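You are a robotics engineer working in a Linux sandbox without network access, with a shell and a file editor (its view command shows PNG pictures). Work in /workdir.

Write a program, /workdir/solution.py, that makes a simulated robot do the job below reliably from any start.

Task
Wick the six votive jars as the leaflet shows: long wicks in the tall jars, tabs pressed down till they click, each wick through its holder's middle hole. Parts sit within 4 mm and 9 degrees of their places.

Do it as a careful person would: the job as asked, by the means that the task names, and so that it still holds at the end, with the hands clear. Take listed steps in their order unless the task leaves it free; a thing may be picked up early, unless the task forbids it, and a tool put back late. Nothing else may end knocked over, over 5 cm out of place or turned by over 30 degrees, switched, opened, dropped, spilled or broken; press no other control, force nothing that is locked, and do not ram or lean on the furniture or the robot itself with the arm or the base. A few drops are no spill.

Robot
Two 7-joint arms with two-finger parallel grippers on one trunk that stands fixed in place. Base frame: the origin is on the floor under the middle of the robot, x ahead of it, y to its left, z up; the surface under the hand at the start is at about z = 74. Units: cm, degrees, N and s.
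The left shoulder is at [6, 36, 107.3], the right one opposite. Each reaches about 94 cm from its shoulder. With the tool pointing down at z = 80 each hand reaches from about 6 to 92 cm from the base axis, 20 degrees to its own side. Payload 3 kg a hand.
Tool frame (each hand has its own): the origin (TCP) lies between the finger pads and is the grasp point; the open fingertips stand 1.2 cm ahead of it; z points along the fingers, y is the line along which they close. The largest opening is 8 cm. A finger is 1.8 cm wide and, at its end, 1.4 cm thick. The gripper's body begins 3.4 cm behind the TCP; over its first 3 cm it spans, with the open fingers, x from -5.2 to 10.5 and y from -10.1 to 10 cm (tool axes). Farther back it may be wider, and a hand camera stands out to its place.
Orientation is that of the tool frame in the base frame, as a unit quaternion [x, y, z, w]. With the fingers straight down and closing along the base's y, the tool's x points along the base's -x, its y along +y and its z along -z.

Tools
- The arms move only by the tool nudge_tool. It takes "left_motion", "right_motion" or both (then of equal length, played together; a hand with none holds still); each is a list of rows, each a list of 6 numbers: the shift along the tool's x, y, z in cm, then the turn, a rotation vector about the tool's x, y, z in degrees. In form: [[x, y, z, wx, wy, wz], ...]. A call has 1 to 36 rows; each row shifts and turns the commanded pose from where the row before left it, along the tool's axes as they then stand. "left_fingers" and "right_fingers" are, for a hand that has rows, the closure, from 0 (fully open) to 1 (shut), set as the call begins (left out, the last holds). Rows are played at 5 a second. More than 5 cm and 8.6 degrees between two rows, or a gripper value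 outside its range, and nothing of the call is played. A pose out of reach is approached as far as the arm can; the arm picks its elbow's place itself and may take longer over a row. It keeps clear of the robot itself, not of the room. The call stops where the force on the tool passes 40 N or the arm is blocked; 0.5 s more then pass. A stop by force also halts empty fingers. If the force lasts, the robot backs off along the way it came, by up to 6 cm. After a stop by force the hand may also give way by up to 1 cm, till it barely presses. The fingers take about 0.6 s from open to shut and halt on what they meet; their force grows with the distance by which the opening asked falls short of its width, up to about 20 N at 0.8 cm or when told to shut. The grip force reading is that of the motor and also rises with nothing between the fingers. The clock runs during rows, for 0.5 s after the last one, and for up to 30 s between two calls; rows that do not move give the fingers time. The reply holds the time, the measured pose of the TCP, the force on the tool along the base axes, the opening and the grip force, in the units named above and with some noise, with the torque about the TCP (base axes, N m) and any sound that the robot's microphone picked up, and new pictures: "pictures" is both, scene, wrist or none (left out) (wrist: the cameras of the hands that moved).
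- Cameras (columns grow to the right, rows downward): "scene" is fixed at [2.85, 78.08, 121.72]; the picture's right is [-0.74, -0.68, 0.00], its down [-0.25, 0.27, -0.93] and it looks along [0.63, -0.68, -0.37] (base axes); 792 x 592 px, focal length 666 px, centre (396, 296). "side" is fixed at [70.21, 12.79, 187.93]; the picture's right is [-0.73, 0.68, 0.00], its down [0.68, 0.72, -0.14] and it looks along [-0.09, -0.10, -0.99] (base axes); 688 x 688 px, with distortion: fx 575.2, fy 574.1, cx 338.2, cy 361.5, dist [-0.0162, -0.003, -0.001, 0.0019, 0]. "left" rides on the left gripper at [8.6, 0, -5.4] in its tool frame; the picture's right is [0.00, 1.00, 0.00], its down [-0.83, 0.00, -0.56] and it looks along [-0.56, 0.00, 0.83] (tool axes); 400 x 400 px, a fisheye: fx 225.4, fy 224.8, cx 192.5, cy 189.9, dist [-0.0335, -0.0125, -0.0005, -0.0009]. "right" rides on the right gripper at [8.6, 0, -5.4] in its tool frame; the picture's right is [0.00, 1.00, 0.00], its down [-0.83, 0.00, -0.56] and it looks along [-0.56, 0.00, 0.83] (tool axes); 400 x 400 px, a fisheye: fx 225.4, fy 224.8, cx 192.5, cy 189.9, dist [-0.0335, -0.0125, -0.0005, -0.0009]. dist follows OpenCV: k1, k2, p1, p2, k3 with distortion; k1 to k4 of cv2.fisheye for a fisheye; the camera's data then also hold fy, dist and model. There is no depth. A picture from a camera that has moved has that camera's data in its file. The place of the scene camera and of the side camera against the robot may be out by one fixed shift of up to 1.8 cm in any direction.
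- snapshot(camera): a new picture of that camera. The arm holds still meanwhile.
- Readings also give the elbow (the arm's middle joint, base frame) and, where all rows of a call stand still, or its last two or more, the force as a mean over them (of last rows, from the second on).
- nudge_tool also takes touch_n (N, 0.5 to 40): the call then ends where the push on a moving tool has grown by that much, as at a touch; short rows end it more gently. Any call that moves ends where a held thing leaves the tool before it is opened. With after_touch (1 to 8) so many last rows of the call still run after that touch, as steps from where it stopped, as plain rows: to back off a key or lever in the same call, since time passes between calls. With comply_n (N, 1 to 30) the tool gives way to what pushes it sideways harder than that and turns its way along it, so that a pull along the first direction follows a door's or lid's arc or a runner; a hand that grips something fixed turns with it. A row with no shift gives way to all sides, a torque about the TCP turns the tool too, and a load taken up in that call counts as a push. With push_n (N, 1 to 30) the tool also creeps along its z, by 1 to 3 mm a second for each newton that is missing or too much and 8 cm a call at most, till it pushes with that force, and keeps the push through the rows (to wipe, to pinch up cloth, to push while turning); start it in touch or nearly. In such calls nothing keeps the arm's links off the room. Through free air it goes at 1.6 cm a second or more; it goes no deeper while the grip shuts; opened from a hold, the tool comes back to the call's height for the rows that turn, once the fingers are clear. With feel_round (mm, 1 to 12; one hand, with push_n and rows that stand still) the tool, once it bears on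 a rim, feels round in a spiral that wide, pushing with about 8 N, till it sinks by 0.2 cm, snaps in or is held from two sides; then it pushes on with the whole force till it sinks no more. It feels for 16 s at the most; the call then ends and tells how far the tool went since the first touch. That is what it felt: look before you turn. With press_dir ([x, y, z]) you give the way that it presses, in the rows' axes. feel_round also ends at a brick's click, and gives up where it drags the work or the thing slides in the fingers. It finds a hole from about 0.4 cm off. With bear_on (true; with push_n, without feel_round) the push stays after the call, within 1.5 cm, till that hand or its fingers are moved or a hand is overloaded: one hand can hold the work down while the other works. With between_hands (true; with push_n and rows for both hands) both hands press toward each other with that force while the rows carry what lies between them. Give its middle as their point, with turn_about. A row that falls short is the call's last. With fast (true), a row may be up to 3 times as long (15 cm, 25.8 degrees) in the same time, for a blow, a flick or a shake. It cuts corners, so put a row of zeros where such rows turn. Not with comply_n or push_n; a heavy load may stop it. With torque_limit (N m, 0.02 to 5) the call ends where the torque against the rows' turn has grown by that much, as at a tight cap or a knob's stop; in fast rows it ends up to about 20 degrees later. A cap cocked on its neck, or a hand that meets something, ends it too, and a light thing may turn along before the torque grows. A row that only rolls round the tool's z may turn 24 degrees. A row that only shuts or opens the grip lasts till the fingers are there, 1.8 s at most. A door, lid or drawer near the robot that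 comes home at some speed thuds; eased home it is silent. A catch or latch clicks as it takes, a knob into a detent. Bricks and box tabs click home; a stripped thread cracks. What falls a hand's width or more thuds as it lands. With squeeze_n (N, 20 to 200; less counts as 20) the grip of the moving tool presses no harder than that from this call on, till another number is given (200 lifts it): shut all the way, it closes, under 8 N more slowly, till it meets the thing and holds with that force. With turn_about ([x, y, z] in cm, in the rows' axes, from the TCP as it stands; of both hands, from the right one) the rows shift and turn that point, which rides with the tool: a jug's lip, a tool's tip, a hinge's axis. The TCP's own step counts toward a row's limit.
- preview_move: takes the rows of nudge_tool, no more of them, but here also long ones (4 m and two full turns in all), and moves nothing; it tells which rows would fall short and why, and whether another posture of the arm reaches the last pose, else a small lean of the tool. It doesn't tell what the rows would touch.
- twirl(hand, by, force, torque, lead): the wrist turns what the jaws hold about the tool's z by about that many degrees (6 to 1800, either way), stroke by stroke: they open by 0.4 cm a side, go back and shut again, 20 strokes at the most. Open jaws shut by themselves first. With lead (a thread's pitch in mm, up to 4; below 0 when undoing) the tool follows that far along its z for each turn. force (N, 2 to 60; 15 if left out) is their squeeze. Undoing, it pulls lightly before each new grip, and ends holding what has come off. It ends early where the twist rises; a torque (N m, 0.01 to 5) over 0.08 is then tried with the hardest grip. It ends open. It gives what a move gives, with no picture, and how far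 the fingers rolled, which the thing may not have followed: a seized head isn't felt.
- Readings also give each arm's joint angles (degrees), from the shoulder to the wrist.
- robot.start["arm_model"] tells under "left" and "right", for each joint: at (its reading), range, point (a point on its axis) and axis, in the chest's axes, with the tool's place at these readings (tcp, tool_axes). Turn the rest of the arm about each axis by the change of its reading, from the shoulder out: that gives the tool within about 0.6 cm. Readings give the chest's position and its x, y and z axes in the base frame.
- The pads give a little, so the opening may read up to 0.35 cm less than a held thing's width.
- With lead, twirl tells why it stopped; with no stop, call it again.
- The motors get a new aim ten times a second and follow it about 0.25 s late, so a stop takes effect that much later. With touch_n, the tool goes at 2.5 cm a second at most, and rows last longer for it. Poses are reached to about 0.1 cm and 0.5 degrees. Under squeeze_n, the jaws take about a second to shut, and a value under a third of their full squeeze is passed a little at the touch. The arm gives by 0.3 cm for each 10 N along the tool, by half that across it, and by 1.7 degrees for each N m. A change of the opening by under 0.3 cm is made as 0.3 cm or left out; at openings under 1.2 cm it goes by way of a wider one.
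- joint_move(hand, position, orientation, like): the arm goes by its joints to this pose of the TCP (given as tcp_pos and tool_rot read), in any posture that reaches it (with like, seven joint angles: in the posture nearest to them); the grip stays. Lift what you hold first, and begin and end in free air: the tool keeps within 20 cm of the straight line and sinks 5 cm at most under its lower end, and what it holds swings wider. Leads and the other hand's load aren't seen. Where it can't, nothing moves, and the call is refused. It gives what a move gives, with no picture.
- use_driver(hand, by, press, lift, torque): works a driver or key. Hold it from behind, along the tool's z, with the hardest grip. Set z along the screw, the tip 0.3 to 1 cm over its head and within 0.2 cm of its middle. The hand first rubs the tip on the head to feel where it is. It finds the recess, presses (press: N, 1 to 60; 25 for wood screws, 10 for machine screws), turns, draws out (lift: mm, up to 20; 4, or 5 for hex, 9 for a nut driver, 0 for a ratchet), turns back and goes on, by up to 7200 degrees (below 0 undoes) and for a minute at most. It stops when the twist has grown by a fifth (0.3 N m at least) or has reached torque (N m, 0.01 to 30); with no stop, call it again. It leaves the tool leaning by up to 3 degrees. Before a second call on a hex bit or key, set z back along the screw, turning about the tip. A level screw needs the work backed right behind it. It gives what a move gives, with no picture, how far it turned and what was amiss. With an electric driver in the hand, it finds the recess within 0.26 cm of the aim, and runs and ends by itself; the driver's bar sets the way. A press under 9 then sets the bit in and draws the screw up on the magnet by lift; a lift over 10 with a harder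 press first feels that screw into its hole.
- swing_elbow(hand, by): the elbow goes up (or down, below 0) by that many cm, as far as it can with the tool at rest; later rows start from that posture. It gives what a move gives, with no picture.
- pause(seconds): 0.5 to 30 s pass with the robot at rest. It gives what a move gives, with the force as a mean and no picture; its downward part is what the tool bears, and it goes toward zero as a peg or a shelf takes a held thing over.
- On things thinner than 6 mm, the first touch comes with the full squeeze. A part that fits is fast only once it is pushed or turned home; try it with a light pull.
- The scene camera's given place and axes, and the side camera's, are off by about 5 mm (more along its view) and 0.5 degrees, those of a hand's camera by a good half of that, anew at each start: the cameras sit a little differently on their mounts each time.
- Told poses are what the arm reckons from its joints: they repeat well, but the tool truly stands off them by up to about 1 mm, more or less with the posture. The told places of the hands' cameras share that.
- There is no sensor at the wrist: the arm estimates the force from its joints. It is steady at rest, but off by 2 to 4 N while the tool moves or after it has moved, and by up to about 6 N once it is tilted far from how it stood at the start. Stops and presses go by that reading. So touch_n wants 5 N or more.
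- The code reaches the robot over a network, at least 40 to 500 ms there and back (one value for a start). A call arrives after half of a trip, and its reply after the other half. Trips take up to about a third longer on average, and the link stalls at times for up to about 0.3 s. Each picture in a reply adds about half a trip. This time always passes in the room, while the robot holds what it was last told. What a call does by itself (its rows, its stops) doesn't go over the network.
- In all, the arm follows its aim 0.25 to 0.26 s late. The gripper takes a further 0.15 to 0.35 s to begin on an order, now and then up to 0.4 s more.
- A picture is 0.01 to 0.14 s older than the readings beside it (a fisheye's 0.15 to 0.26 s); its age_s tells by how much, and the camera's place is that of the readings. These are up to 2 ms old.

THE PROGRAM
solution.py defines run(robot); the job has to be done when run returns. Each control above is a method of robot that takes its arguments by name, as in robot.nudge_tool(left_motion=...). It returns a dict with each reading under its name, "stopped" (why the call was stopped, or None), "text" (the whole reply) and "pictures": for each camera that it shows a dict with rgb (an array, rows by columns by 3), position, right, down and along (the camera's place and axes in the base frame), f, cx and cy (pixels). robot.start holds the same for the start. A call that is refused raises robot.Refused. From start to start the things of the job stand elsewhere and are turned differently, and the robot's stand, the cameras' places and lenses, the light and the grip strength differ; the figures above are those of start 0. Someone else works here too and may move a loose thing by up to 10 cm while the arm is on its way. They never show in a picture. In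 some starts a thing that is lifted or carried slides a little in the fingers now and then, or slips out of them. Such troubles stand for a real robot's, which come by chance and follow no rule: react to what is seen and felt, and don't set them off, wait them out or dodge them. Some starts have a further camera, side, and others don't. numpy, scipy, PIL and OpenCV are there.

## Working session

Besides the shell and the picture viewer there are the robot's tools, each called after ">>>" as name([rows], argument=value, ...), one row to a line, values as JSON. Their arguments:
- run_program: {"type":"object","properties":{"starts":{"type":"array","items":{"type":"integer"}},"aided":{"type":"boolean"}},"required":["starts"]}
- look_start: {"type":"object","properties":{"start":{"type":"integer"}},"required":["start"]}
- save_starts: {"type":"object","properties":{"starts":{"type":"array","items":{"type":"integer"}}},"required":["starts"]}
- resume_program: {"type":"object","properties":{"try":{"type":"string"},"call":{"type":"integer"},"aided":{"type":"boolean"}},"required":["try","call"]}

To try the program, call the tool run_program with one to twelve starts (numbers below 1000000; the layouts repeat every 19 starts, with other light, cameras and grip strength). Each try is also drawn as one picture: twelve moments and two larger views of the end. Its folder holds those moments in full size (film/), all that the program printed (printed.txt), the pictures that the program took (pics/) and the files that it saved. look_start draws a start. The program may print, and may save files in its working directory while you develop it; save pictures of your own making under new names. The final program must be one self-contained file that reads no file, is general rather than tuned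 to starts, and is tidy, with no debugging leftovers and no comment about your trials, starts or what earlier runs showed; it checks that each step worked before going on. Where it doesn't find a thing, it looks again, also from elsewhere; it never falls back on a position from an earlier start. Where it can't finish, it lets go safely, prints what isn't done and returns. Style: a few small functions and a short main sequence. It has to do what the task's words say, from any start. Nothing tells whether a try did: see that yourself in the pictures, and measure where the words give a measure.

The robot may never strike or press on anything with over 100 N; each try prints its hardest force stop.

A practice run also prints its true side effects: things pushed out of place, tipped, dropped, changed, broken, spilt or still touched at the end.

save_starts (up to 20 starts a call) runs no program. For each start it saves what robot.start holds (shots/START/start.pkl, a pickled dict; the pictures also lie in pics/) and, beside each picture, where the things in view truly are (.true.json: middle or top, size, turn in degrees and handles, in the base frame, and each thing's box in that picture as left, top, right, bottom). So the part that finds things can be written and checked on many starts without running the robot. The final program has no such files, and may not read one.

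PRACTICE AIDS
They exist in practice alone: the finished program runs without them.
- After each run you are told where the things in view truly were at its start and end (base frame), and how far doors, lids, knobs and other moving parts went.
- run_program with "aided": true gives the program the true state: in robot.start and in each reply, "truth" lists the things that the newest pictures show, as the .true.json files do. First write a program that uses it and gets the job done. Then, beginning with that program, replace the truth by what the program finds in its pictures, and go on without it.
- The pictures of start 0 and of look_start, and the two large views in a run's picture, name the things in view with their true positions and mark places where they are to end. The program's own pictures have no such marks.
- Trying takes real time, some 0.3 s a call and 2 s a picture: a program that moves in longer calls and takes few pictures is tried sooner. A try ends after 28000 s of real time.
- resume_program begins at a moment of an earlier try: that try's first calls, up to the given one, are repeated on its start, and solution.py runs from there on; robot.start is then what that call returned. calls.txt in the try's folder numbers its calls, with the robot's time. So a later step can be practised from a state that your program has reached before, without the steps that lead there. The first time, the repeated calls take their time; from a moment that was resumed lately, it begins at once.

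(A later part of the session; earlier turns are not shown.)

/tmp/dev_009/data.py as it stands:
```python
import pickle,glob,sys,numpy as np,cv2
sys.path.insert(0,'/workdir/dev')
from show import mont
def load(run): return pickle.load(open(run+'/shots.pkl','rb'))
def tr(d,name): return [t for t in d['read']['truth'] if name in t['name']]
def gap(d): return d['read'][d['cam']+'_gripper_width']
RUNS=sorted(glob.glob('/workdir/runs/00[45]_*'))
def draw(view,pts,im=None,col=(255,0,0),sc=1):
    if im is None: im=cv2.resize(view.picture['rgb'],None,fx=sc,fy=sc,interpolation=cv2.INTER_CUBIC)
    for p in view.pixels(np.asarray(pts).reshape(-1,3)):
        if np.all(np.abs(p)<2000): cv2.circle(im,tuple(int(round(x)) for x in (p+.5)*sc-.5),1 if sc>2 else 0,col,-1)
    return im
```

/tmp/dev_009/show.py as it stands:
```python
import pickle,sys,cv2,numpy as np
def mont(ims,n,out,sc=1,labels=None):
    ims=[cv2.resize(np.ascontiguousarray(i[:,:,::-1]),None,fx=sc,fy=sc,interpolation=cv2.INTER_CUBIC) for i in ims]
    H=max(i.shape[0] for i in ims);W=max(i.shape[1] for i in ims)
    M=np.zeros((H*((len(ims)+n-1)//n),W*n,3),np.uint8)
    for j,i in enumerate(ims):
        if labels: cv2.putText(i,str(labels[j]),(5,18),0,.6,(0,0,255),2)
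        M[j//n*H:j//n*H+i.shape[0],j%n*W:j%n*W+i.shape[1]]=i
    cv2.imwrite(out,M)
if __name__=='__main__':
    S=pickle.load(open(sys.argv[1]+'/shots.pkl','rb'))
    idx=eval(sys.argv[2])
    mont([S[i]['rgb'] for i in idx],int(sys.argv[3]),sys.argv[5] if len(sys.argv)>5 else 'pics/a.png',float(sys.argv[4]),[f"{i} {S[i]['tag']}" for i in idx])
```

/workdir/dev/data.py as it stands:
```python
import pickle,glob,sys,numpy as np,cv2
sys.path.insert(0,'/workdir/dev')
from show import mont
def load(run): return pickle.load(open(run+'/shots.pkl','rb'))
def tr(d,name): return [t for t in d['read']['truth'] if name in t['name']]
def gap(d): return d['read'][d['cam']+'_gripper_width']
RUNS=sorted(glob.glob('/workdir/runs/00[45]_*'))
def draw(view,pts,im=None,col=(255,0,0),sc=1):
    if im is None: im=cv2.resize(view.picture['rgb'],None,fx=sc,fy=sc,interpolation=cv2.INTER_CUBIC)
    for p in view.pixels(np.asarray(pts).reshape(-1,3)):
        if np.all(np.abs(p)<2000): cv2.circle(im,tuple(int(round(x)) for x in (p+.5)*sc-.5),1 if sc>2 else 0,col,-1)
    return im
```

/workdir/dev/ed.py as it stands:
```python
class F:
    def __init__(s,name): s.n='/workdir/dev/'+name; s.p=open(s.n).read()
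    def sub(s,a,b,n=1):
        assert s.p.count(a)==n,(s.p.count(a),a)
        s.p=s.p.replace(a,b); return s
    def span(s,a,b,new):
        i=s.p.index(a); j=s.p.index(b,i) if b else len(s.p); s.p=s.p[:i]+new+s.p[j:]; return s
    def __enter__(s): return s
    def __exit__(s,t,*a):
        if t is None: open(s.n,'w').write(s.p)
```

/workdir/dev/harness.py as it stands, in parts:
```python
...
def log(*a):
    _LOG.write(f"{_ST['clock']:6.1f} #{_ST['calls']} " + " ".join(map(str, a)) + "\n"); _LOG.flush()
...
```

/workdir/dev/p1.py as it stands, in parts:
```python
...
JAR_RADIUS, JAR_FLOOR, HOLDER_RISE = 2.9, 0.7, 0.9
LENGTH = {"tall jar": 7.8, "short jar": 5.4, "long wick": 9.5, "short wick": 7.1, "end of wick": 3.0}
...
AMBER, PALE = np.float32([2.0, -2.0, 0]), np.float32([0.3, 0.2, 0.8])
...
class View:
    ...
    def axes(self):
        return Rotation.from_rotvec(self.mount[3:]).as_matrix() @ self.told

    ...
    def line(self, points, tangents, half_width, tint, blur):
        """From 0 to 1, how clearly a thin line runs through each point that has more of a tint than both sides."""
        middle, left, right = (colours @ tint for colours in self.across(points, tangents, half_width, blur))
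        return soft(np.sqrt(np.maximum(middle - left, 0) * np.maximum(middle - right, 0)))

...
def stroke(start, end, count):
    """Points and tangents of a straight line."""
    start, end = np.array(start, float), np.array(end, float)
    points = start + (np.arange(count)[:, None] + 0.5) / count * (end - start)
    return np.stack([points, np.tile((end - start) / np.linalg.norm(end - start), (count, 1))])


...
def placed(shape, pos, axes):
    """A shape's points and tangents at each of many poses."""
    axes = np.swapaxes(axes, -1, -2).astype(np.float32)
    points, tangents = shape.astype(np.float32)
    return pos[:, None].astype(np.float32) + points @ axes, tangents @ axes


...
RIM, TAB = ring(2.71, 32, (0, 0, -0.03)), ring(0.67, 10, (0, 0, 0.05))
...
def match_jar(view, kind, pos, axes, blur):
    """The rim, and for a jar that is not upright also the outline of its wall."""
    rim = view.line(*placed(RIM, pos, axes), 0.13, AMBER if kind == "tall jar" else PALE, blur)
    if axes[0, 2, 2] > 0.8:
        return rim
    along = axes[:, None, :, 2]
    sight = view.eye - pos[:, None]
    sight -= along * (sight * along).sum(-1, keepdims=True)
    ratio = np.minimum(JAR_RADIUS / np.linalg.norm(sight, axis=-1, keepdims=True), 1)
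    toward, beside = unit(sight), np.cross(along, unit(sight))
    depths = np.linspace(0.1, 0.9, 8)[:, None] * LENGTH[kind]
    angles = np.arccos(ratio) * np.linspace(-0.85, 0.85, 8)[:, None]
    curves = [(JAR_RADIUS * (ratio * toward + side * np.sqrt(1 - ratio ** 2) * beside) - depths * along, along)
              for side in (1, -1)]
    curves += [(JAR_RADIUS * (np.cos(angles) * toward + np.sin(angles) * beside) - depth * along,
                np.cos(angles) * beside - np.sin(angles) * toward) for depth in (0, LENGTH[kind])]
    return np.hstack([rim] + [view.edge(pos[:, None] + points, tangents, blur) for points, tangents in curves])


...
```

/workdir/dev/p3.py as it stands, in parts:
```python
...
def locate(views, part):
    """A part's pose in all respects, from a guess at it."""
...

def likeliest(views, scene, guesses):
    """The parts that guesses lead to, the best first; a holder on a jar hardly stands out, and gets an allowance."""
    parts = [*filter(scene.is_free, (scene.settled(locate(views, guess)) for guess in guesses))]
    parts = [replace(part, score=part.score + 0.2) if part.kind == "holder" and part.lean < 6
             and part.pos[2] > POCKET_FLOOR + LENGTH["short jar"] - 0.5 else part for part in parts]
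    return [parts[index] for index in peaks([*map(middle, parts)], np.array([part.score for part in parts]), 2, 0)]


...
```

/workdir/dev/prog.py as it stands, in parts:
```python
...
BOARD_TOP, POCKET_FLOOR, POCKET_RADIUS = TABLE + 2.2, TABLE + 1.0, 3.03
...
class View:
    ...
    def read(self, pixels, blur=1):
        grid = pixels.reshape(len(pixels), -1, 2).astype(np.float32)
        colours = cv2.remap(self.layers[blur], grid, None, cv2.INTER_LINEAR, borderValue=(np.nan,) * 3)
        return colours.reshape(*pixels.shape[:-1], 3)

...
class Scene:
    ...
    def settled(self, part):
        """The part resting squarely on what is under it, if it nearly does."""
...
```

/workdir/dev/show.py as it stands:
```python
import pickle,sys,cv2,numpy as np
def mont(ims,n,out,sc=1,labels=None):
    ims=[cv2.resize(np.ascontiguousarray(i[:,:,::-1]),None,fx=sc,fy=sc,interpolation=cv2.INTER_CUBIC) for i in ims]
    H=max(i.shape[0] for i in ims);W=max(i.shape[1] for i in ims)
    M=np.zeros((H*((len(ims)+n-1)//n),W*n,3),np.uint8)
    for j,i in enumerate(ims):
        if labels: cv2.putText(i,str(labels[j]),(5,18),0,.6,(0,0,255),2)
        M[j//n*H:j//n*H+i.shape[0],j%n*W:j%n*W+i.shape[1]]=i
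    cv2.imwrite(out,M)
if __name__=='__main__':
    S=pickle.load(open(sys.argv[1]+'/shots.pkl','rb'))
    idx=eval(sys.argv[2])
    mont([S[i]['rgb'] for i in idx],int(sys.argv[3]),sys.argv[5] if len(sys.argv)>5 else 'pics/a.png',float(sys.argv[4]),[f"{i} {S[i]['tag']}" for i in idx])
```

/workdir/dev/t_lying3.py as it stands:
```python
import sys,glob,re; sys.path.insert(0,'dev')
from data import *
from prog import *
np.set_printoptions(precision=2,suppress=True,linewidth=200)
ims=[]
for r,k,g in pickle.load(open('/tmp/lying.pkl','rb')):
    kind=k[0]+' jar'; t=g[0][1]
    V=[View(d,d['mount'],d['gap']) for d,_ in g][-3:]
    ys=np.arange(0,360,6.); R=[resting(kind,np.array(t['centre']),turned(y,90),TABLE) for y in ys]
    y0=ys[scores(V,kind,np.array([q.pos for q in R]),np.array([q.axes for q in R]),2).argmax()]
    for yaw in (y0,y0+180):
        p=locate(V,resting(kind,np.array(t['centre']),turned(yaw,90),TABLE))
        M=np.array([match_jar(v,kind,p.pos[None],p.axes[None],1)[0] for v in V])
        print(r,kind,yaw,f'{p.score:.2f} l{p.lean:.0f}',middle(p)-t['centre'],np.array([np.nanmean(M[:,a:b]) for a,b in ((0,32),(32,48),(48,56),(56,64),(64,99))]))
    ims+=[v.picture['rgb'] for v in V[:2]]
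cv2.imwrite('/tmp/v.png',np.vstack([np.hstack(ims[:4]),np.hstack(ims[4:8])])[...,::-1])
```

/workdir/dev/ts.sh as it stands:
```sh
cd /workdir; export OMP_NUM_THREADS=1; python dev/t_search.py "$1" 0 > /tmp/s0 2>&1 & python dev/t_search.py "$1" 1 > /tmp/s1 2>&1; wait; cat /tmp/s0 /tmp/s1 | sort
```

```bash
cd /workdir/dev; cp p1.py bak/p1_v2.py; cp p2.py bak/p2_v2.py; cp p3.py bak/p3_v2.py; python - <<'E'
from ed import F
with F('p1.py') as f:
    f.sub('''    """The rim, and for a jar that is not upright also the outline of its wall."""
    rim = view.line(*placed(RIM, pos, axes), 0.13, AMBER if kind == "tall jar" else PALE, blur)
    if axes[0, 2, 2] > 0.8:
        return rim
''','''    """The rim, and for a jar that is not upright also the tint and the outline of its wall."""
    tint = AMBER if kind == "tall jar" else PALE
    rim = view.line(*placed(RIM, pos, axes), 0.13, tint, blur)
    if axes[0, 2, 2] > 0.8:
        return rim
    wall = view.line(*placed(stroke((0, 0, -1), (0, 0, 1 - LENGTH[kind]), 16), pos, axes), JAR_RADIUS + 0.4, tint, blur)
''')
    f.sub('np.hstack([rim] + [view.edge','np.hstack([rim, wall] + [view.edge')
E
cd ..; dev/mk.sh final >/dev/null; sed -i 's/((0,32),(32,48),(48,56),(56,64),(64,99))/((0,32),(32,48),(48,64),(64,80))/' dev/t_lying3.py; python dev/t_lying3.py 2>&1 | grep -v -i -E "warn|nanmean"; time bash dev/ts.sh jar | cut -c1-200
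```

```text
011_start16 short jar 0.0 0.47 l93 [-0.08  0.06  0.02] [0.31 0.66 0.5  0.55]
011_start16 short jar 180.0 0.42 l92 [-0.16  0.06  0.11] [0.21 0.67 0.5  0.53]
011_start19 tall jar 162.0 0.47 l91 [-0.24  0.08  0.02] [0.26 0.86 0.53 0.47]
011_start19 tall jar 342.0 0.41 l87 [-0.02  0.    0.01] [0.09 0.86 0.53 0.49]
011_start19 tall jar 0.0 0.53 l90 [0.13 0.09 0.11] [0.45 0.86 0.45 0.45]
011_start19 tall jar 180.0 0.39 l89 [-0.22  0.09  0.04] [0.09 0.86 0.46 0.44]
018_start90 tall jar 318.0 0.45 l90 [ 0.04 -0.12 -0.01] [0.3  0.87 0.42 0.36]
018_start90 tall jar 498.0 0.38 l91 [-0.09  0.16 -0.2 ] [0.01 0.87 0.45 0.53]
19#198   (76.7, 0) 7+14s s0.59 l0 e0.1/0.0 | s0.31 l68 e16.5/0.7 ==> s0.71 l0 e0.1/0.0
19#72    (76.9, 90) 7+13s s0.43 l90 e0.3/-0.0 | s0.28 l79 e6.1/-0.5 ==> s0.48 l90 e0.2/-0.0 | s0.24 l75 e4.7/-0.5
25#105   (77.9, 0) 7+13s s0.66 l0 e0.2/0.0 | s0.24 l94 e16.0/0.4 ==> s0.75 l0 e0.1/0.0
25#166   (76.7, 0) 7+13s s0.64 l0 e0.1/0.0 | s0.29 l100 e13.5/1.2 ==> s0.70 l0 e0.1/0.0 | s0.25 l90 e14.0/0.2
26#131   (76.7, 0) 6+13s s0.66 l0 e0.1/0.0 | s0.31 l85 e19.4/1.7 ==> s0.72 l0 e0.1/0.0 | s0.25 l88 e19.6/1.9
26#169   (76.7, 0) 8+14s s0.64 l0 e0.1/0.0 | s0.25 l70 e3.7/0.0 ==> s0.72 l0 e0.2/0.0 | s0.32 l41 e2.3/-0.4
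26#58    (77.9, 0) 6+14s s0.67 l0 e0.2/0.0 | s0.28 l110 e13.9/-0.4 ==> s0.78 l0 e0.2/0.0 | s0.28 l93 e13.6/-0.6
27#93    (77.9, 0) 7+14s s0.62 l0 e0.2/0.0 | s0.27 l103 e2.0/-1.2 ==> s0.75 l0 e0.2/0.0 | s0.46 l12 e1.0/-0.1
28#91    (78.7, 25) 8+14s s0.57 l24 e0.2/-0.2 | s0.28 l83 e2.9/-1.8 ==> s0.69 l25 e0.2/0.1 | s0.32 l75 e1.4/-1.2
29#161   (76.7, 0) 6+14s s0.68 l0 e0.1/0.0 | s0.26 l92 e14.5/1.7 ==> s0.76 l0 e0.1/0.0
29#91    (77.9, 0) 8+13s s0.64 l0 e0.1/0.0 | s0.23 l116 e4.8/-0.6 ==> s0.76 l0 e0.1/0.0 | s0.33 l48 e3.2/0.2
30#159   (76.7, 0) 7+12s s0.64 l0 e0.1/0.0 | s0.21 l72 e2.9/1.0 ==> s0.71 l0 e0.1/0.0 | s0.37 l29 e1.6/-0.7
30#88    (77.9, 0) 8+12s s0.68 l0 e0.1/0.0 | s0.20 l74 e4.4/-0.8 ==> s0.77 l0 e0.1/0.0 | s0.31 l47 e3.7/-0.6
31#124   (76.7, 0) 6+12s s0.66 l0 e0.1/0.0 | s0.21 l71 e4.2/-0.6 ==> s0.71 l0 e0.1/0.0 | s0.28 l43 e2.6/-0.9
31#163   (76.7, 0) 5+12s s0.66 l0 e0.1/0.0 | s0.22 l72 e4.4/-0.7 ==> s0.72 l0 e0.1/0.0 | s0.27 l52 e2.9/-0.6
32#126   (76.7, 0) 7+16s s0.70 l0 e0.2/0.0 | s0.31 l90 e15.4/2.4 ==> s0.75 l0 e0.2/0.0 | s0.27 l102 e15.5/1.8
32#56    (80.1, 0) 7+16s s0.36 l11 e0.7/0.3 | s0.25 l71 e2.8/-1.3 ==> s0.46 l0 e0.1/0.0 | s0.22 l45 e2.1/-0.9
34#105   (76.7, 0) 8+16s s0.63 l0 e0.1/0.0 | s0.30 l109 e9.5/1.1 ==> s0.70 l0 e0.1/0.0 | s0.29 l109 e9.9/1.0
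38#180   (76.7, 0) 8+13s s0.63 l0 e0.2/0.0 | s0.15 l90 e17.8/0.2 ==> s0.70 l0 e0.2/0.0 | s0.11 l78 e17.6/-0.4
38#55    (77.9, 0) 9+15s s0.64 l0 e0.2/0.0 | s0.31 l73 e15.0/-0.5 ==> s0.76 l0 e0.2/0.0
40#55    (78.7, 27) 7+14s s0.57 l25 e0.3/-0.2 | s0.29 l95 e2.5/-1.2 ==> s0.69 l27 e0.1/0.1 | s0.37 l77 e1.6/-1.2
46#123   (76.7, 0) 7+13s s0.61 l0 e0.1/0.0 | s0.27 l111 e10.0/1.3 ==> s0.69 l0 e0.1/0.0 | s0.34 l133 e10.0/2.2
46#73    (77.9, 0) 7+13s s0.64 l0 e0.1/0.0 | s0.26 l90 e12.1/0.8 ==> s0.74 l0 e0.1/0.0 | s0.29 l87 e12.5/0.8
49#106   (76.7, 0) 6+13s s0.64 l0 e0.2/0.0 | s0.29 l90 e21.0/2.4 ==> s0.71 l0 e0.2/0.0 | s0.25 l71 e20.7/2.4
49#123   (76.7, 0) 7+13s s0.67 l0 e0.1/0.0 | s0.31 l50 e2.8/-0.6 ==> s0.69 l0 e0.2/0.0 | s0.35 l27 e1.4/-0.3
49#128   (78.4, 75) 7+14s s0.39 l74 e0.2/-0.0 | s0.36 l95 e18.8/7.6 ==> s0.42 l74 e0.2/-0.0 | s0.26 l96 e19.2/7.1
51#149   (76.7, 0) 7+13s s0.64 l0 e0.1/0.0 | s0.21 l71 e20.9/1.1 ==> s0.70 l0 e0.1/0.0
52#63    (77.9, 0) 7+17s s0.66 l0 e0.1/0.0 | s0.30 l82 e7.0/-0.7 ==> s0.76 l0 e0.1/0.0 | s0.30 l72 e5.4/0.2
57#122   (76.7, 0) 7+14s s0.57 l0 e0.2/0.0 | s0.27 l90 e17.0/0.2 ==> s0.67 l0 e0.2/0.0 | s0.28 l106 e17.3/0.3
72#73    (77.9, 0) 7+11s s0.66 l0 e0.1/0.0 | s0.32 l43 e3.6/-0.8 ==> s0.76 l0 e0.1/0.0 | s0.36 l35 e2.7/-0.6
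86#92    (78.9, 0) 7+12s s0.33 l0 e0.2/0.0 | s0.29 l90 e17.9/-1.0 ==> s0.35 l33 e1.8/0.7 | s0.22 l60 e19.3/-2.3
87#162   (77.7, 0) 8+12s s0.56 l0 e0.1/0.0 | s0.34 l94 e18.8/8.1 ==> s0.66 l0 e0.1/0.0 | s0.24 l65 e19.2/7.7
90#89    (76.9, 90) 7+12s s0.40 l90 e0.1/-0.0 | s0.31 l90 e3.9/-0.0 ==> s0.45 l90 e0.1/-0.0 | s0.33 l64 e2.8/-0.2
93#109   (78.9, 0) 7+8s s0.26 l90 e6.2/0.2 | s0.26 l107 e0.4/0.2 ==> 
94#132   (77.7, 0) 7+10s s0.58 l0 e0.3/0.0 | s0.33 l96 e12.7/2.3 ==> s0.64 l0 e0.2/0.0 | s0.29 l91 e13.2/1.9
95#110   (77.7, 0) 5+11s s0.60 l0 e0.2/0.0 | s0.34 l88 e17.4/0.6 ==> s0.68 l0 e0.2/0.0 | s0.27 l90 e17.6/0.2
real	6m8.767s
user	11m59.300s
sys	0m2.782s
```

```bash
cd /workdir; grep -A26 "#92 SETBACK" runs/018_start86/log.txt | grep -v shot | cut -c1-170 | head -16; echo; grep -A44 "#109 SETBACK" runs/018_start93/log.txt | grep -v shot| cut -c1-170 | head -30; grep -E "#(9[3-9]|10[0-6]) +shot" runs/018_start86/log.txt | cut -c1-40;  grep -E "#(11[0-9]|12[0-6]) +shot" runs/018_start93/log.txt | cut -c1-40
```

```text
 230.2 #92 SETBACK a part slipped out of the fingers.
 230.2 #92 SEARCH tall jar [71.51 11.19 82.22] [([71.6, 11.0, 78.9], -93.0, 0)]
 246.8 #99    likeliest 
        <tall jar [61.52 -4.29 77.3 ] y-109 l90 s0.33 | err [-10.08 -15.29  -1.6 ] tilt0> 
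        <tall jar [71.38 11.15 78.9 ] y0 l0 s0.33 | err [-0.22  0.15  0.  ]> 
        <tall jar [62.16 -2.82 78.74] y158 l83 s0.25 | err [ -9.44 -13.82  -0.16] tilt0>
 275.6 #105    likeliest 
        <tall jar [62.11 -5.55 76.44] y-16 l117 s0.25 | err [ -9.49 -16.55  -2.46] tilt0>
 302.1 #112    likeliest 
        <tall jar [71.35 11.11 78.9 ] y0 l0 s0.45 | err [-0.25  0.11  0.  ]>
 302.1 #112 SEARCHED <tall jar [71.35 11.11 78.9 ] y0 l0 s0.45 | err [-0.25  0.11  0.  ]>
 302.1 #113 PICK left <tall jar [78.26 70.61 77.9 ] y0 l0 s0.61 | err [ 0.06  0.41 -0.  ]> (0, 0, -0.8) [78.24 70.6  81.14 30.   10.  ] gap 8.0 skew 0 cost 0.9
 310.9 #115    confirm <tall jar [78.26 70.61 77.9 ] y0 l0 s0.61 | err [ 0.06  0.41 -0.  ]> -> <tall jar [78.05 70.22 77.9 ] y0 l0 s0.73 | err [-0.15  0.02 -0.  ]>
 314.4 #118    lower left -0.02 [-1.2  0.2  1.9] 
 316.4 #119    got 5.78 <tall jar [78.06 70.19 77.9 ] y-0 l0 s0.73 | err [-0.14 -0.11  0.  ]>
 323.6 #122    load <tall jar [61.57 11.73 82.16] y-45 l0 s0.73 | err [-0.13  0.03  0.06]> -> <tall jar [61.57 11.73 82.16] y-45 l0 s0.73 | err [-0.13  0.03  0.06]>

 260.8 #109 SETBACK a part slipped out of the fingers.
 260.8 #109 SEARCH tall jar [64.09 27.25 84.28] [([64.1, 27.3, 78.9], -164.0, 0)]
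 278.1 #116    likeliest 
        <tall jar [71.62 16.24 77.26] y-75 l90 s0.24 | err [ 7.62 -1.06 -1.64] tilt0> 
        <tall jar [71.94 24.75 76.9 ] y1 l90 s0.24 | err [ 7.84 -2.55 -2.  ] tilt0> 
        <tall jar [63.95 26.96 78.9 ] y0 l0 s0.23 | err [-0.15 -0.34  0.  ]>
 278.1 #116 SEARCHED nothing
 278.1 #116 SEARCH tall jar [70. 33.  0.] [([64.1, 27.3, 78.9], -164.0, 0)]
 307.6 #122    likeliest 
        <tall jar [63.99 27.27 78.9 ] y-0 l0 s0.28 | err [-0.11 -0.03  0.  ]> 
        <tall jar [71.62 20.73 77.9 ] y178 l90 s0.23 | err [ 7.62  3.43 -1.  ] tilt0> 
        <tall jar [71.64 22.74 77.79] y-92 l99 s0.23 | err [ 7.54 -4.56 -1.11] tilt0>
 336.4 #128    likeliest 
        <tall jar [63.95 27.18 78.9 ] y-0 l0 s0.39 | err [-0.15 -0.12  0.  ]>
 336.4 #128 SEARCHED <tall jar [63.95 27.18 78.9 ] y-0 l0 s0.39 | err [-0.15 -0.12  0.  ]>
 336.4 #129 PICK left <short jar [39.31 28.21 76.7 ] y0 l0 s0.43 | err [ 0.11 -0.29  0.  ]> (0, 0, -0.8) [ 39.31  28.21  78.6  -15.     0.  ] gap 8.0 skew 0 cost 0.2
 344.7 #131    confirm <short jar [39.31 28.21 76.7 ] y0 l0 s0.43 | err [ 0.11 -0.29  0.  ]> -> <short jar [39.11 28.42 76.7 ] y0 l0 s0.72 | err [-0.09 -0.08  0.  ]>
 348.1 #134    lower left 0.02 [-2.6  0.9  0.1] 
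 349.9 #135    got 5.77 <short jar [39.12 28.45 76.7 ] y0 l0 s0.72 | err [-0.08  0.05  0.  ]>
 354.8 #138    load <short jar [53.76  7.45 80.85] y-15 l0 s0.72 | err [-0.14 -0.05  0.05]> -> <short jar [53.76  7.45 80.85] y-15 l0 s0.72 | err [-0.14 -0.05  0.05]>
 354.8 #138    confirm <board [58.86 17.35 75.1 ] y89 l0 s0.50 | err [-0.24 -0.05  0.  ] dy0> -> <board [58.95 17.26 75.1 ] y89 l0 s0.45 | err [-0.15 -0.14  0.  ] dy0>
 358.3 #141    lower left 0.01 [-1.   1.9 -0.1] <short jar [53.79  7.43 77.71] y-15 l0 s0.72 | err [-0.11  0.03  0.01]>
 360.1 #143    DROP
 360.1 #143    miss left [ 53.8    7.43  84.64 -29.8    0.05] the arm was stopped on its way
 360.1 #143 SETBACK the arm was stopped on its way.
 360.1 #144 PICK left <short jar [40.41 40.4  76.7 ] y0 l0 s0.59 | err [ 0.21 -0.3   0.  ]> (0, 0, -0.8) [40.41 40.4  78.6   0.    0.  ] gap 8.0 skew 0 cost 0.1
 371.0 #146    confirm <short jar [40.41 40.4  76.7 ] y0 l0 s0.59 | err [ 0.21 -0.3   0.  ]> -> <short jar [40.14 40.62 76.7 ] y0 l0 s0.73 | err [-0.06 -0.08  0.  ]>
 374.2 #149    lower left -0.07 [-1.7  0.7 -0.4] 
 376.0 #150    got 5.7 <short jar [40.14 40.61 76.7 ] y0 l0 s0.73 | err [-0.06 -0.09 -0.  ]>
 380.7 #153    load <short jar [53.98 17.41 80.85] y-15 l0 s0.73 | err [-0.12  0.01 -0.05]> -> <short jar [53.98 17.41 80.85] y-15 l0 s0.73 | err [-0.12  0.01 -0.05]>
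 233.8 #95    shot 32 left [ 70.29  11.6
 238.9 #97    shot 33 left [ 70.36  18.2
 246.8 #99    shot 34 left [65.98  6.67 
 263.0 #101    shot 35 left [ 61.13  -4.
 269.3 #103    shot 36 left [ 60.99  -3.
 275.6 #105    shot 37 left [  61.92   -
 265.1 #112    shot 35 left [ 66.76  26.
 270.1 #114    shot 36 left [ 61.48  33.
 278.1 #116    shot 37 left [59.64 21.67
 294.6 #118    shot 38 left [ 68.7   33.
 299.7 #120    shot 39 left [ 66.73  39.
 307.6 #122    shot 40 left [66.15 26.99
 323.8 #124    shot 41 left [ 63.89  26.
 330.1 #126    shot 42 left [ 63.34  27.
```

```bash
cd /workdir/dev; python - <<'E'
from ed import F
with F('p3.py') as f:
    f.span('def likeliest(views, scene, guesses):','    return [parts[index] for index in peaks','''def allowance(part):
    """Makes up for how little a holder stands out on a jar, and a tall jar on the board."""
    on_jar = part.kind == "holder" and part.pos[2] > POCKET_FLOOR + LENGTH["short jar"] - 0.5
    on_board = part.kind == "tall jar" and part.pos[2] > POCKET_FLOOR + LENGTH["tall jar"] - 0.5
    return (0.2 * on_jar + 0.15 * on_board) * (part.lean < 6)


def likeliest(views, scene, guesses):
    """The parts that guesses lead to, the best first."""
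    parts = filter(scene.is_free, (scene.settled(locate(views, guess)) for guess in guesses))
    parts = [replace(part, score=part.score + allowance(part)) for part in parts]
''')
E
grep -n -A16 "^def allowance" p3.py; cd ..; awk '/#453 DONE/,/#531 SETBACK/' runs/018_start87/log.txt | grep -v -E "shot|^ +<|likeliest" | cut -c1-200; grep -E "^ *(47[0-9]|48[0-4]|50[3-9]|510)\b" runs/018_start87/calls.txt | cut -c1-200 | head -30
```

```text
156:def allowance(part):
157-    """Makes up for how little a holder stands out on a jar, and a tall jar on the board."""
158-    on_jar = part.kind == "holder" and part.pos[2] > POCKET_FLOOR + LENGTH["short jar"] - 0.5
159-    on_board = part.kind == "tall jar" and part.pos[2] > POCKET_FLOOR + LENGTH["tall jar"] - 0.5
160-    return (0.2 * on_jar + 0.15 * on_board) * (part.lean < 6)
161-
162-
163-def likeliest(views, scene, guesses):
164-    """The parts that guesses lead to, the best first."""
165-    parts = filter(scene.is_free, (scene.settled(locate(views, guess)) for guess in guesses))
166-    parts = [replace(part, score=part.score + allowance(part)) for part in parts]
167-    return [parts[index] for index in peaks([*map(middle, parts)], np.array([part.score for part in parts]), 2, 0)]
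168-
169-
170-def examine(arm, guess):
171-    """Looks closely at what may be a lost part; gives its pose, or None if it isn't one."""
172-    views = unexplained(arm.look_at(middle(guess), (90, 0, -90), -10, 20), arm.scene)
1292.5 #453 DONE thread_holder
1307.2 #457 PICK left <holder [51.07 -1.79 76.45] y177 l0 s0.00 | err [-0.13  0.11 -0.05] dy1> (0, 0, -0.1) [50.82 -1.78 77.69 -3.48 20.  ] gap 2.6 skew 0 cost 3.4
1319.6 #460    confirm <holder [51.07 -1.79 76.45] y177 l0 s0.00 | err [-0.13  0.11 -0.05] dy1> -> <holder [51.06 -1.69 76.45] y176 l0 s0.79 | err [-0.14  0.21 -0.05] dy-0>
1323.9 #463    lower left 0.02 [-1.4 -1.2  2.4] 
1325.8 #464    got 1.39 <holder [51.06 -1.69 76.45] y176 l0 s0.79 | err [-0.14  0.01 -0.05] dy-0 tilt1>
1335.1 #469    load <holder [54.61 26.5  85.28] y176 l0 s0.79 | err [-0.09  0.   -0.02] dy1> -> <holder [54.62 26.64 85.28] y176 l0 s0.42 | err [-0.08  0.14 -0.02] dy1>
1335.1 #469    confirm <short jar [54.65 29.97 77.7 ] y-0 l0 s0.66 | err [ 0.05 -0.03  0.  ]> -> <short jar [54.53 30.13 77.7 ] y-0 l0 s0.64 | err [-0.07  0.13  0.  ]>
1335.1 #469    confirm <short wick [54.65 29.97 79.25] y0 l0 s0.00> -> <short wick [54.48 30.12 79.25] y0 l0 s0.39>
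1340.0 #472    lower left -0.04 [ 0.1 -2.2  1.3] <holder [54.48 30.09 80.91] y176 l0 s0.42 | err [-0.12  0.19  0.01] dy-0>
1345.6 #476    confirm <holder [54.51 30.12 80.05] y176 l0 s0.00 | err [-0.09  0.22 -0.05] dy-0> -> <holder [54.59 30.11 80.05] y176 l0 s0.39 | err [-0.01  0.21 -0.05] dy-0>
1345.6 #476 DONE thread_holder
1345.6 #477 PICK left <holder [54.21  2.36 74.45] y180 l180 s0.76 | err [-0.09  0.16 -0.05] dy-0 tilt180> (3.8, 0, -0.6) [  50.2     2.39   75.92 -180.34  -45.  ] gap 2.8 skew 0 cost 14.0
1363.2 #480    confirm <holder [54.21  2.36 74.45] y180 l180 s0.76 | err [-0.09  0.16 -0.05] dy-0 tilt180> -> <holder [54.1   2.39 74.45] y180 l180 s0.80 | err [-0.2   0.19 -0.05] dy-0 tilt180>
1369.1 #484    lower left 0.56 [-1.6 -0.3  1.5] 
1369.1 #484 SETBACK the fingers didn't get hold of a holder.
1369.1 #484 SEARCH holder [54.1   2.39 74.45] [([54.3, 2.2, 74.5], 0.0, 180)]
1443.1 #498 SEARCHED <holder [54.19  2.36 74.45] y180 l180 s0.75 | err [-0.11  0.16 -0.05] dy-0 tilt180>
1455.9 #502 JOINT {'hand': 'left', 'position': [38.0, 62.0, 106.0], 'orientation': [0, 1, 0, 0], 'like': [0, 0, 0, 120, 0, 45, 0]} [-148.5, 54.0, 119.3, 141.7, -46.4, 77.1, -1.8]
1461.4 #503 PICK left <holder [54.19  2.36 74.45] y180 l180 s0.75 | err [-0.11  0.16 -0.05] dy-0 tilt180> (3.8, 0, -0.6) [  50.18    2.38   75.92 -180.19  -45.  ] gap 2.8 skew 0 cost 17.1
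1478.3 #506    confirm <holder [54.19  2.36 74.45] y180 l180 s0.75 | err [-0.11  0.16 -0.05] dy-0 tilt180> -> <holder [54.12  2.36 74.45] y180 l180 s0.80 | err [-0.18  0.16 -0.05] dy-0 tilt180>
1484.1 #510    lower left 0.56 [-1.8  0.3  0.8] 
1484.1 #510 SETBACK the fingers didn't get hold of a holder.
1484.1 #510 SEARCH holder [54.12  2.36 74.45] [([54.3, 2.2, 74.5], 0.0, 180)]
1558.1 #524 SEARCHED <holder [54.2   2.36 74.45] y-0 l180 s0.75 | err [-0.1   0.16 -0.05] dy-0 tilt180>
1558.1 #525 PICK left <holder [54.2   2.36 74.45] y-0 l180 s0.75 | err [-0.1   0.16 -0.05] dy-0 tilt180> (-3.8, 0, -0.6) [  50.19    2.37   75.92 -180.19  -45.  ] gap 2.8 skew 0 cost 19.8
1569.9 #527    confirm <holder [54.2   2.36 74.45] y-0 l180 s0.75 | err [-0.1   0.16 -0.05] dy-0 tilt180> -> <holder [54.1   2.37 74.45] y-0 l180 s0.80 | err [-0.2   0.17 -0.05] dy-0 tilt180>
1575.7 #531    lower left 0.56 [-0.8 -0.1  0.5] 
1575.7 #531 SETBACK the fingers didn't get hold of a holder.
470 1316.0 s nudge_tool
471 1318.4 s nudge_tool
472 1319.6 s nudge_tool
473 1321.1 s nudge_tool
474 1322.1 s nudge_tool
475 1323.9 s nudge_tool
476 1325.8 s nudge_tool
477 1327.1 s nudge_tool
478 1331.0 s nudge_tool
479 1332.2 s nudge_tool
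480 1333.9 s nudge_tool
481 1335.1 s nudge_tool
482 1336.5 s nudge_tool
483 1337.6 s nudge_tool
484 1340.0 s nudge_tool
503 1393.6 s nudge_tool
504 1394.8 s nudge_tool
505 1427.6 s nudge_tool
506 1428.8 s nudge_tool
507 1434.7 s nudge_tool
508 1435.9 s nudge_tool
509 1441.8 s nudge_tool
510 1443.1 s nudge_tool
```

```bash
cd /workdir; grep -E "#(28[5-9]|29[0-7]) +shot" runs/018_start88/log.txt | cut -c1-30 | tr '\n' ' '; grep -E "#(48[5-9]|49[0-8]|480) +shot" runs/018_start87/log.txt | cut -c1-30| tr '\n' ' '; python - <<'E'
import sys,re; sys.path.insert(0,'dev')
from data import *
def ids(r,a,b): return [int(m[2]) for m in re.finditer(r'#(\d+) +shot (\d+)',open(f'runs/{r}/log.txt').read()) if a<=int(m[1])<=b]
ims=[]
for r,a,b in (('018_start88',292,297),('018_start87',493,498)):
    S=load('runs/'+r); I=ids(r,a,b)[-3:]; ims.append(np.hstack([S[i]['rgb'] for i in I]))
cv2.imwrite('/tmp/v.png',np.vstack(ims)[...,::-1])
E
```

```text
 545.9 #287    shot 62 left [   551.0 #289    shot 63 left [   559.0 #291    shot 64 left [5  592.5 #293    shot 65 left [   598.9 #295    shot 66 left [   605.3 #297    shot 67 left [  1363.2 #480    shot 116 left [ 1380.9 #488    shot 117 left [ 1386.2 #490    shot 118 left [ 1394.8 #492    shot 119 left [ 1428.8 #494    shot 120 left [ 1435.9 #496    shot 121 left [ 1443.1 #498    shot 122 left [ 
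```

View /tmp/v.png

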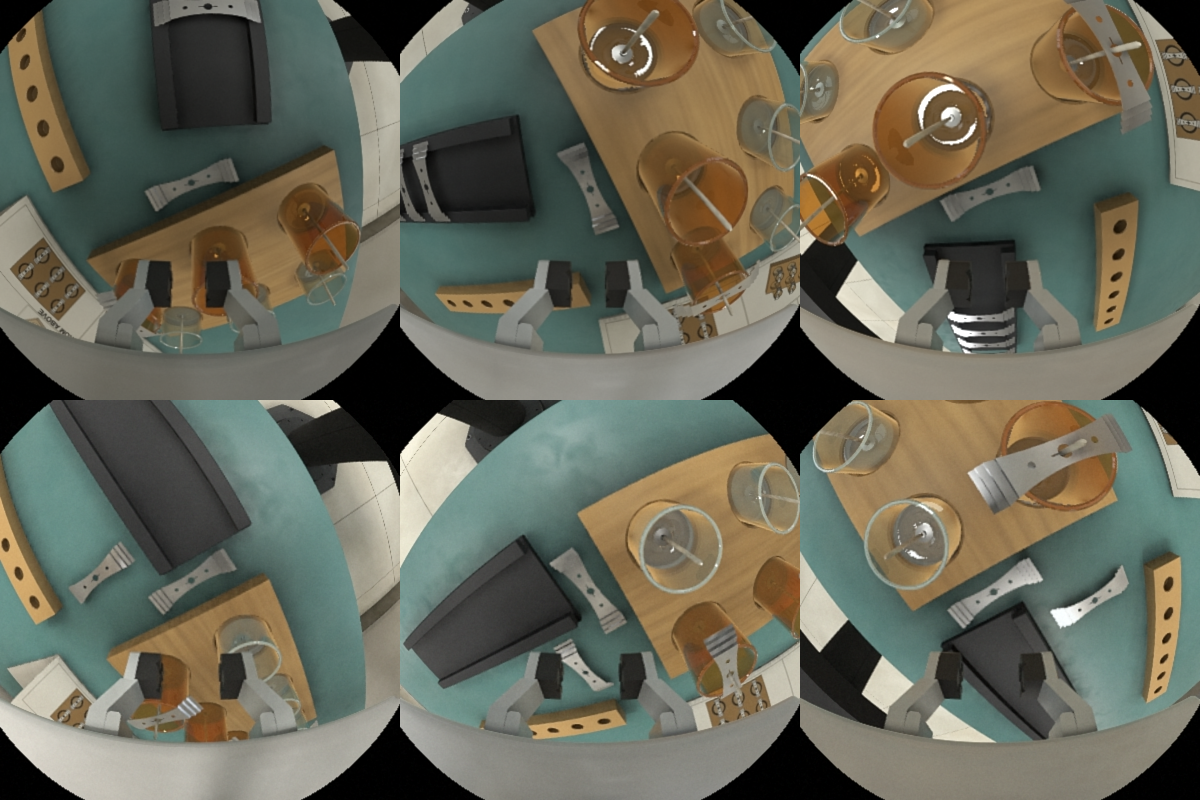

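```bash
cd /workdir; grep -n -B3 -A42 "drops" dev/harness.py | sed -n 1,75p | cut -c1-200; cat dev/mk.sh; sed -n 1,30p dev/fake.py | cut -c1-160
```

```text
60-        return call
61-_RNG = np.random.default_rng(int(_time.time() * 1e6) % 2 ** 31)
62-def _arm_drop(g):
63:    kind = family(g.part.kind); share = OPT.get("drops", {}).get(kind, 0)
64:    if not g.part.stray and g.part.lean < 6 and _RNG.random() < share and _ST.setdefault("drops", 0) < OPT.get("most", 6):
65:        _ST["drop"] = int(_RNG.integers(*OPT.get("rows", (2, 13)))); _ST["drops"] += 1
66-def _wrap(owner, name, before=None, after=None):
67-    get = (lambda: globals()[name]) if owner is None else (lambda: getattr(owner, name))
68-    f = get()
69-    def g(*a, **k):
70-        if before: before(*a, **k)
71-        r = f(*a, **k)
72-        if after: after(r, *a, **k)
73-        return r
74-    if owner is None: globals()[name] = g
75-    else: setattr(owner, name, g)
76-    for key, v in list(FITTING.items()):
77-        if v is f: FITTING[key] = g
78-def _caller():
79-    return "/".join(f.name for f in _tb.extract_stack()[:-3] if f.name not in ("g", "run", "<module>", "supply", "<listcomp>", "call") and "solution" in f.filename)
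80-def _shot(v, arm, *a):
81-    d = dict(v.picture); d.update(tag=_caller(), cam=arm.name, mount=arm.mount.copy(), gap=arm.gap, call=_ST["calls"], aim=arm.aim.copy(), scene=_ST.get("scene"),
82-                                  read={a: b for a, b in _ST["reply"].items() if a not in ("pictures", "text")})
83-    _SH.append(d); log("   shot", len(_SH) - 1, arm.name, arm.aim, d["tag"])
84-_wrap(Arm, "look_from", after=_shot)
85-_wrap(None, "confirm", after=lambda r, v, t, *a: log("   confirm", D(t), "->", D(r)))
86-_wrap(None, "calibrate", after=lambda r, v, rack: log("calibrate", r, len(v), v[0].mount[:3], np.degrees(v[0].mount[3:])))
87-_wrap(None, "map_table", after=lambda r, sc, v: log("map", r, *("\n      " + D(t) for t in sc.things()[1:] if t.kind in LENGTH or t.kind == "board")))
88-_wrap(None, "take_stock", after=lambda r, arms, sc: log("stock", *("\n      " + D(t) for t in sc.things()[1:] if t.kind in LENGTH or t.kind in ("board", "holder"))))
89-_wrap(None, "pick", before=lambda g: log("PICK", g.arm.name, D(g.part), g.spot, g.pose, "gap", round(g.gap, 2), "skew", g.skew, "cost", round(g.cost, 1)),
90-      after=lambda r, g: (log("   got", round(g.arm.gap, 2), D(g.arm.held())), _arm_drop(g)))
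91-_wrap(None, "check_load", before=lambda a, v: _ST.update(b=D(a.held())), after=lambda r, a, v: log("   load", _ST["b"], "->", D(a.held())))
92-_wrap(None, "search", before=lambda a, sc, k, p: (_ST.update(n=len(sc.loose), scene=_dump(sc, Thing(k, p - centre(k), np.eye(3)))), log("SEARCH", k, p, [(t["centre"], t["yaw"], t["tilt"]) for t in 
93-      after=lambda r, a, sc, k, p: (_ST.update(scene=None), log("SEARCHED", D(sc.loose[-1]) if len(sc.loose) > _ST["n"] else "nothing")))
94-def _dump(sc, lost):
95-    t = lambda p: (p.kind, p.pos, p.axes)
96-    return dict(fixed={k: t(v) for k, v in sc.fixed.items()}, parts=[t(p) for p in sc.things()[len(sc.fixed):]], top=sc.top, lost=t(lost), id=_ST["calls"])
97-_wrap(None, "likeliest", after=lambda r, *a: log("   likeliest", *("\n        " + D(p) for p in r[:3])))
98-_wrap(None, "set_down", before=lambda a, g, y: log("SETDOWN", D(g), round(y)))
99-_wrap(Arm, "lower", after=lambda r, a, h, *x, **k: log("   lower left", round(a.pos[2] - h, 2), np.array(a.reply[a.name + "_wrist_force"]), D(a.held()) if a.load else ""))
100-_wrap(Arm, "push_down", after=lambda r, a, *x, **k: log("   pushed", x, k, a.pos, a.heard))
101-for _n in ("seat_jar", "press_wick", "thread_holder"):
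102-    _wrap(None, _n, before=lambda a, st, y: _ST.update(drop=_ST.get("drop")), after=lambda r, a, st, *x, _n=_n: (_ST.update(drop=None), log("DONE", _n)))
103-_wrap(Arm, "miss", before=lambda a, p, why: log("   miss", a.name, p, why))
104-_wrap(None, "measure_board", after=lambda r, a: log("board", D(a.scene.fixed["board"])))
105-_print = print
106-def print(*a):
107-    s = " ".join(map(str, a))
#!/bin/bash
# mk.sh final | mk.sh "OPTIONS dict"
cd /workdir
cat dev/p1.py dev/p2.py dev/p3.py > dev/prog.py
if [ "$1" == final ]; then cp dev/prog.py solution.py; else (cat dev/prog.py; echo; echo "OPT = dict($1)"; cat dev/harness.py) > solution.py; fi
python -c "import ast;ast.parse(open('/workdir/solution.py').read())"
"""kinematic fake: planning test on all layouts"""
import sys,pickle,json,glob,time; sys.path.insert(0,'/workdir/dev')
import prog as P, numpy as np
from scipy.spatial.transform import Rotation as R
np.set_printoptions(precision=1,suppress=True,linewidth=200)
MAPS=pickle.load(open('/tmp/maps.pkl','rb'))
class Fake:
    Refused=RuntimeError
    def __init__(s,start):
        s.start=start; s.pos={n:np.array(start[n+'_tcp_pos']) for n in('left','right')}; s.ax={n:R.from_quat(start[n+'_tool_rot']).as_matrix() for n in s.pos}
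        s.gap={n:8. for n in s.pos}; s.calls=0; s.rows=0; s.warn=[]; s.arms={}
    def run(s,n,rows):
        pos,ax,short=s.pos[n].copy(),s.ax[n].copy(),False; arm=s.arms[n]
        for r in rows:
            pos=pos+ax@r[:3]; ax=ax@R.from_rotvec(r[3:],degrees=True).as_matrix()
            pose=np.r_[pos,P.heading(ax[:,1])-90,np.degrees(np.arctan2(-ax[2,0],-ax[2,2]))][None]
            st=arm.stretch(pose)[0]
            if st>70.5 or st<22.5: short=(round(st,1),pose[0])
        return pos,ax,short
    def preview_move(s,**k):
        n=[n for n in s.pos if n+'_motion' in k][0]; s.calls+=1
        assert len(k[n+'_motion'])<=36
        return {'text':''}
    def nudge_tool(s,**k):
        n=[n for n in s.pos if n+'_motion' in k][0]; s.calls+=1; s.rows+=len(k[n+'_motion'])
        for r in k[n+'_motion']: assert np.linalg.norm(r[:3])<=5 and np.linalg.norm(r[3:])<=8.6,r
        s.pos[n],s.ax[n],short=s.run(n,k[n+'_motion'])
        if short: s.warn.append((n,short))
        if n+'_fingers' in k: s.gap[n]=8*(1-k[n+'_fingers']) or s.width
        d={'stopped':None,'text':'','heard':'snap','pictures':{'left':None,'right':None}}
```

```bash
cd /workdir; sed -n 1,60p dev/harness.py | cut -c1-220; sed -n '106,200p' dev/harness.py | cut -c1-200
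```

```text
# ================= development harness (not part of the final program)
import pickle as _pk, sys as _sys, time as _time, traceback as _tb
np.set_printoptions(precision=2, suppress=True, linewidth=220)
_LOG = open("log.txt", "w"); _SH = []; _ST = {"truth": None, "clock": 0, "calls": 0, "t0": _time.time()}
def log(*a):
    _LOG.write(f"{_ST['clock']:6.1f} #{_ST['calls']} " + " ".join(map(str, a)) + "\n"); _LOG.flush()
def _name(kind):
    return {"tall jar": "tall", "short jar": "short votive", "long wick": "long", "short wick": "short wick", "holder": "holder", "board": "board"}.get(kind, "?")
def _true(part):
    T = [t for t in _ST["truth"] or [] if _name(part.kind) in t["name"]]
    return min(T, key=lambda t: np.linalg.norm(np.array(t["centre"]) - _mid(part))) if T else None
def _mid(p):
    return p.point([0, 0, -1.1]) if p.kind == "board" else middle(p)
def D(p):
    if p is None: return "None"
    s = f"<{p.kind} {_mid(p)} y{p.yaw:.0f} l{p.lean:.0f} s{p.score:.2f}"
    t = _true(p)
    if t:
        s += f" | err {_mid(p) - t['centre']}"
        if not is_round(p): s += f" dy{wrap(p.yaw - t['yaw'], 180):.0f}"
        if t["tilt"] or p.lean > 1: s += f" tilt{t['tilt']}"
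    return s + ">"
class _Proxy:
    def __init__(s, robot):
        s.r, s.start, s.Refused = robot, robot.start, robot.Refused
        _ST["truth"] = robot.start.get("truth")
    def __getattr__(s, name):
        f = getattr(s.r, name)
        def call(**k):
            _ST["calls"] += 1
            if _ST["calls"] > OPT.get("calls", 900) or _time.time() - _ST["t0"] > OPT.get("wall", 2100): raise KeyboardInterrupt("cap")
            m = [n for n in ("left", "right") if n + "_motion" in k]
            if name == "nudge_tool" and _ST.get("drop") is not None and any(any(r) for r in k[m[0] + "_motion"]):
                rows = k[m[0] + "_motion"]
                if len(rows) > _ST["drop"]:
                    n = _ST["drop"]; _ST["drop"] = None; log("   DROP")
                    if n: f(**{**k, m[0] + "_motion": rows[:n]})
                    w = _ST["reply"][m[0] + "_gripper_width"]
                    f(**{m[0] + "_motion": [[0] * 3 + list(_RNG.normal(0, 2, 3))] + [[0] * 6] * 3, m[0] + "_fingers": max(0, 1 - (w + 1.6) / 8)})
                    r = f(**{m[0] + "_motion": [[0, 0, -1, 0, 0, 0]] * 2 + [[0] * 6] * 3})
                    r = f(**{m[0] + "_motion": [[0] * 6] * 4, m[0] + "_fingers": 1})
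                    r["stopped"] = "the held thing left the tool"; _ST["reply"] = r
                    if r.get("truth"): _ST["truth"] = r["truth"]
                    return r
                _ST["drop"] -= len(rows)
            if name == "joint_move": log("JOINT", k, _ST["reply"][k["hand"] + "_joint angles"])
            r = f(**k)
            if name == "preview_move":
                if "fall short" in r["text"]: log("   preview short", r["text"][:400].replace("\n", " | "))
                return r
            _ST["clock"] = r.get("clock", _ST["clock"]); _ST["reply"] = r
            if r.get("truth"):
                if _ST["truth"] and len(r["truth"]) != 16: log("   truth has", len(r["truth"]))
                _ST["truth"] = r["truth"]
            ex = [l for l in r["text"].split("\n") if not l.startswith(("left", "right", "chest", "clock", "stopped in row", "truth", "stops so far"))]
            if "out of reach" in r["text"]: ex += [l for l in r["text"].split("\n") if "out of reach" in l]
            if ex or (r["stopped"] and "as much as was asked" not in r["stopped"]): log("   !!", [e[:200] for e in ex], (r["stopped"] or "")[:90])
            return r
        return call
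def print(*a):
    s = " ".join(map(str, a))
    if s.startswith("Trying again"): log("SETBACK", s[14:]); _print("SB", s[14:40])
    else: log("PRINT", s); _print(s)
def verdict():
    T = _ST["truth"]
    if not T: return
    b = [t for t in T if "board" in t["name"]][0]; B = Thing("board", np.array(b["centre"]), turned(b["yaw"])); bad = []
    P = B.point(POCKETS)
    for t in T:
        c = np.array(t["centre"]); off = apart(P, c).min(); n = t["name"]
        ok = "board" in n or (off < 0.4 and t["tilt"] < 4 and (
            abs(c[2] - 78.9) < .15 if "tall" in n else abs(c[2] - 77.7) < .15 if "short votive" in n else abs(c[2] - 80.5) < .06 if "long" in n
            else min(abs(c[2] - 82.5), abs(c[2] - 80.1)) < .15 and abs(wrap(t["yaw"] - b["yaw"] - 90, 180)) < 6))
        if not ok: bad.append((n, t["centre"], round(off, 2), t["yaw"], t["tilt"]))
    log("VERDICT", bad); print("VERDICT", len(bad), "bad; calls", _ST["calls"], "clock", round(_ST["clock"]))
_run = run
def run(robot):
    try:
        _run(_Proxy(robot))
    except BaseException:
        log(_tb.format_exc()); print("CRASH", _tb.format_exc()[-300:])
    finally:
        verdict(); log("real", round(_time.time() - _ST["t0"]), "cpu", round(_time.process_time()))
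        _pk.dump(_SH, open("shots.pkl", "wb"))
```

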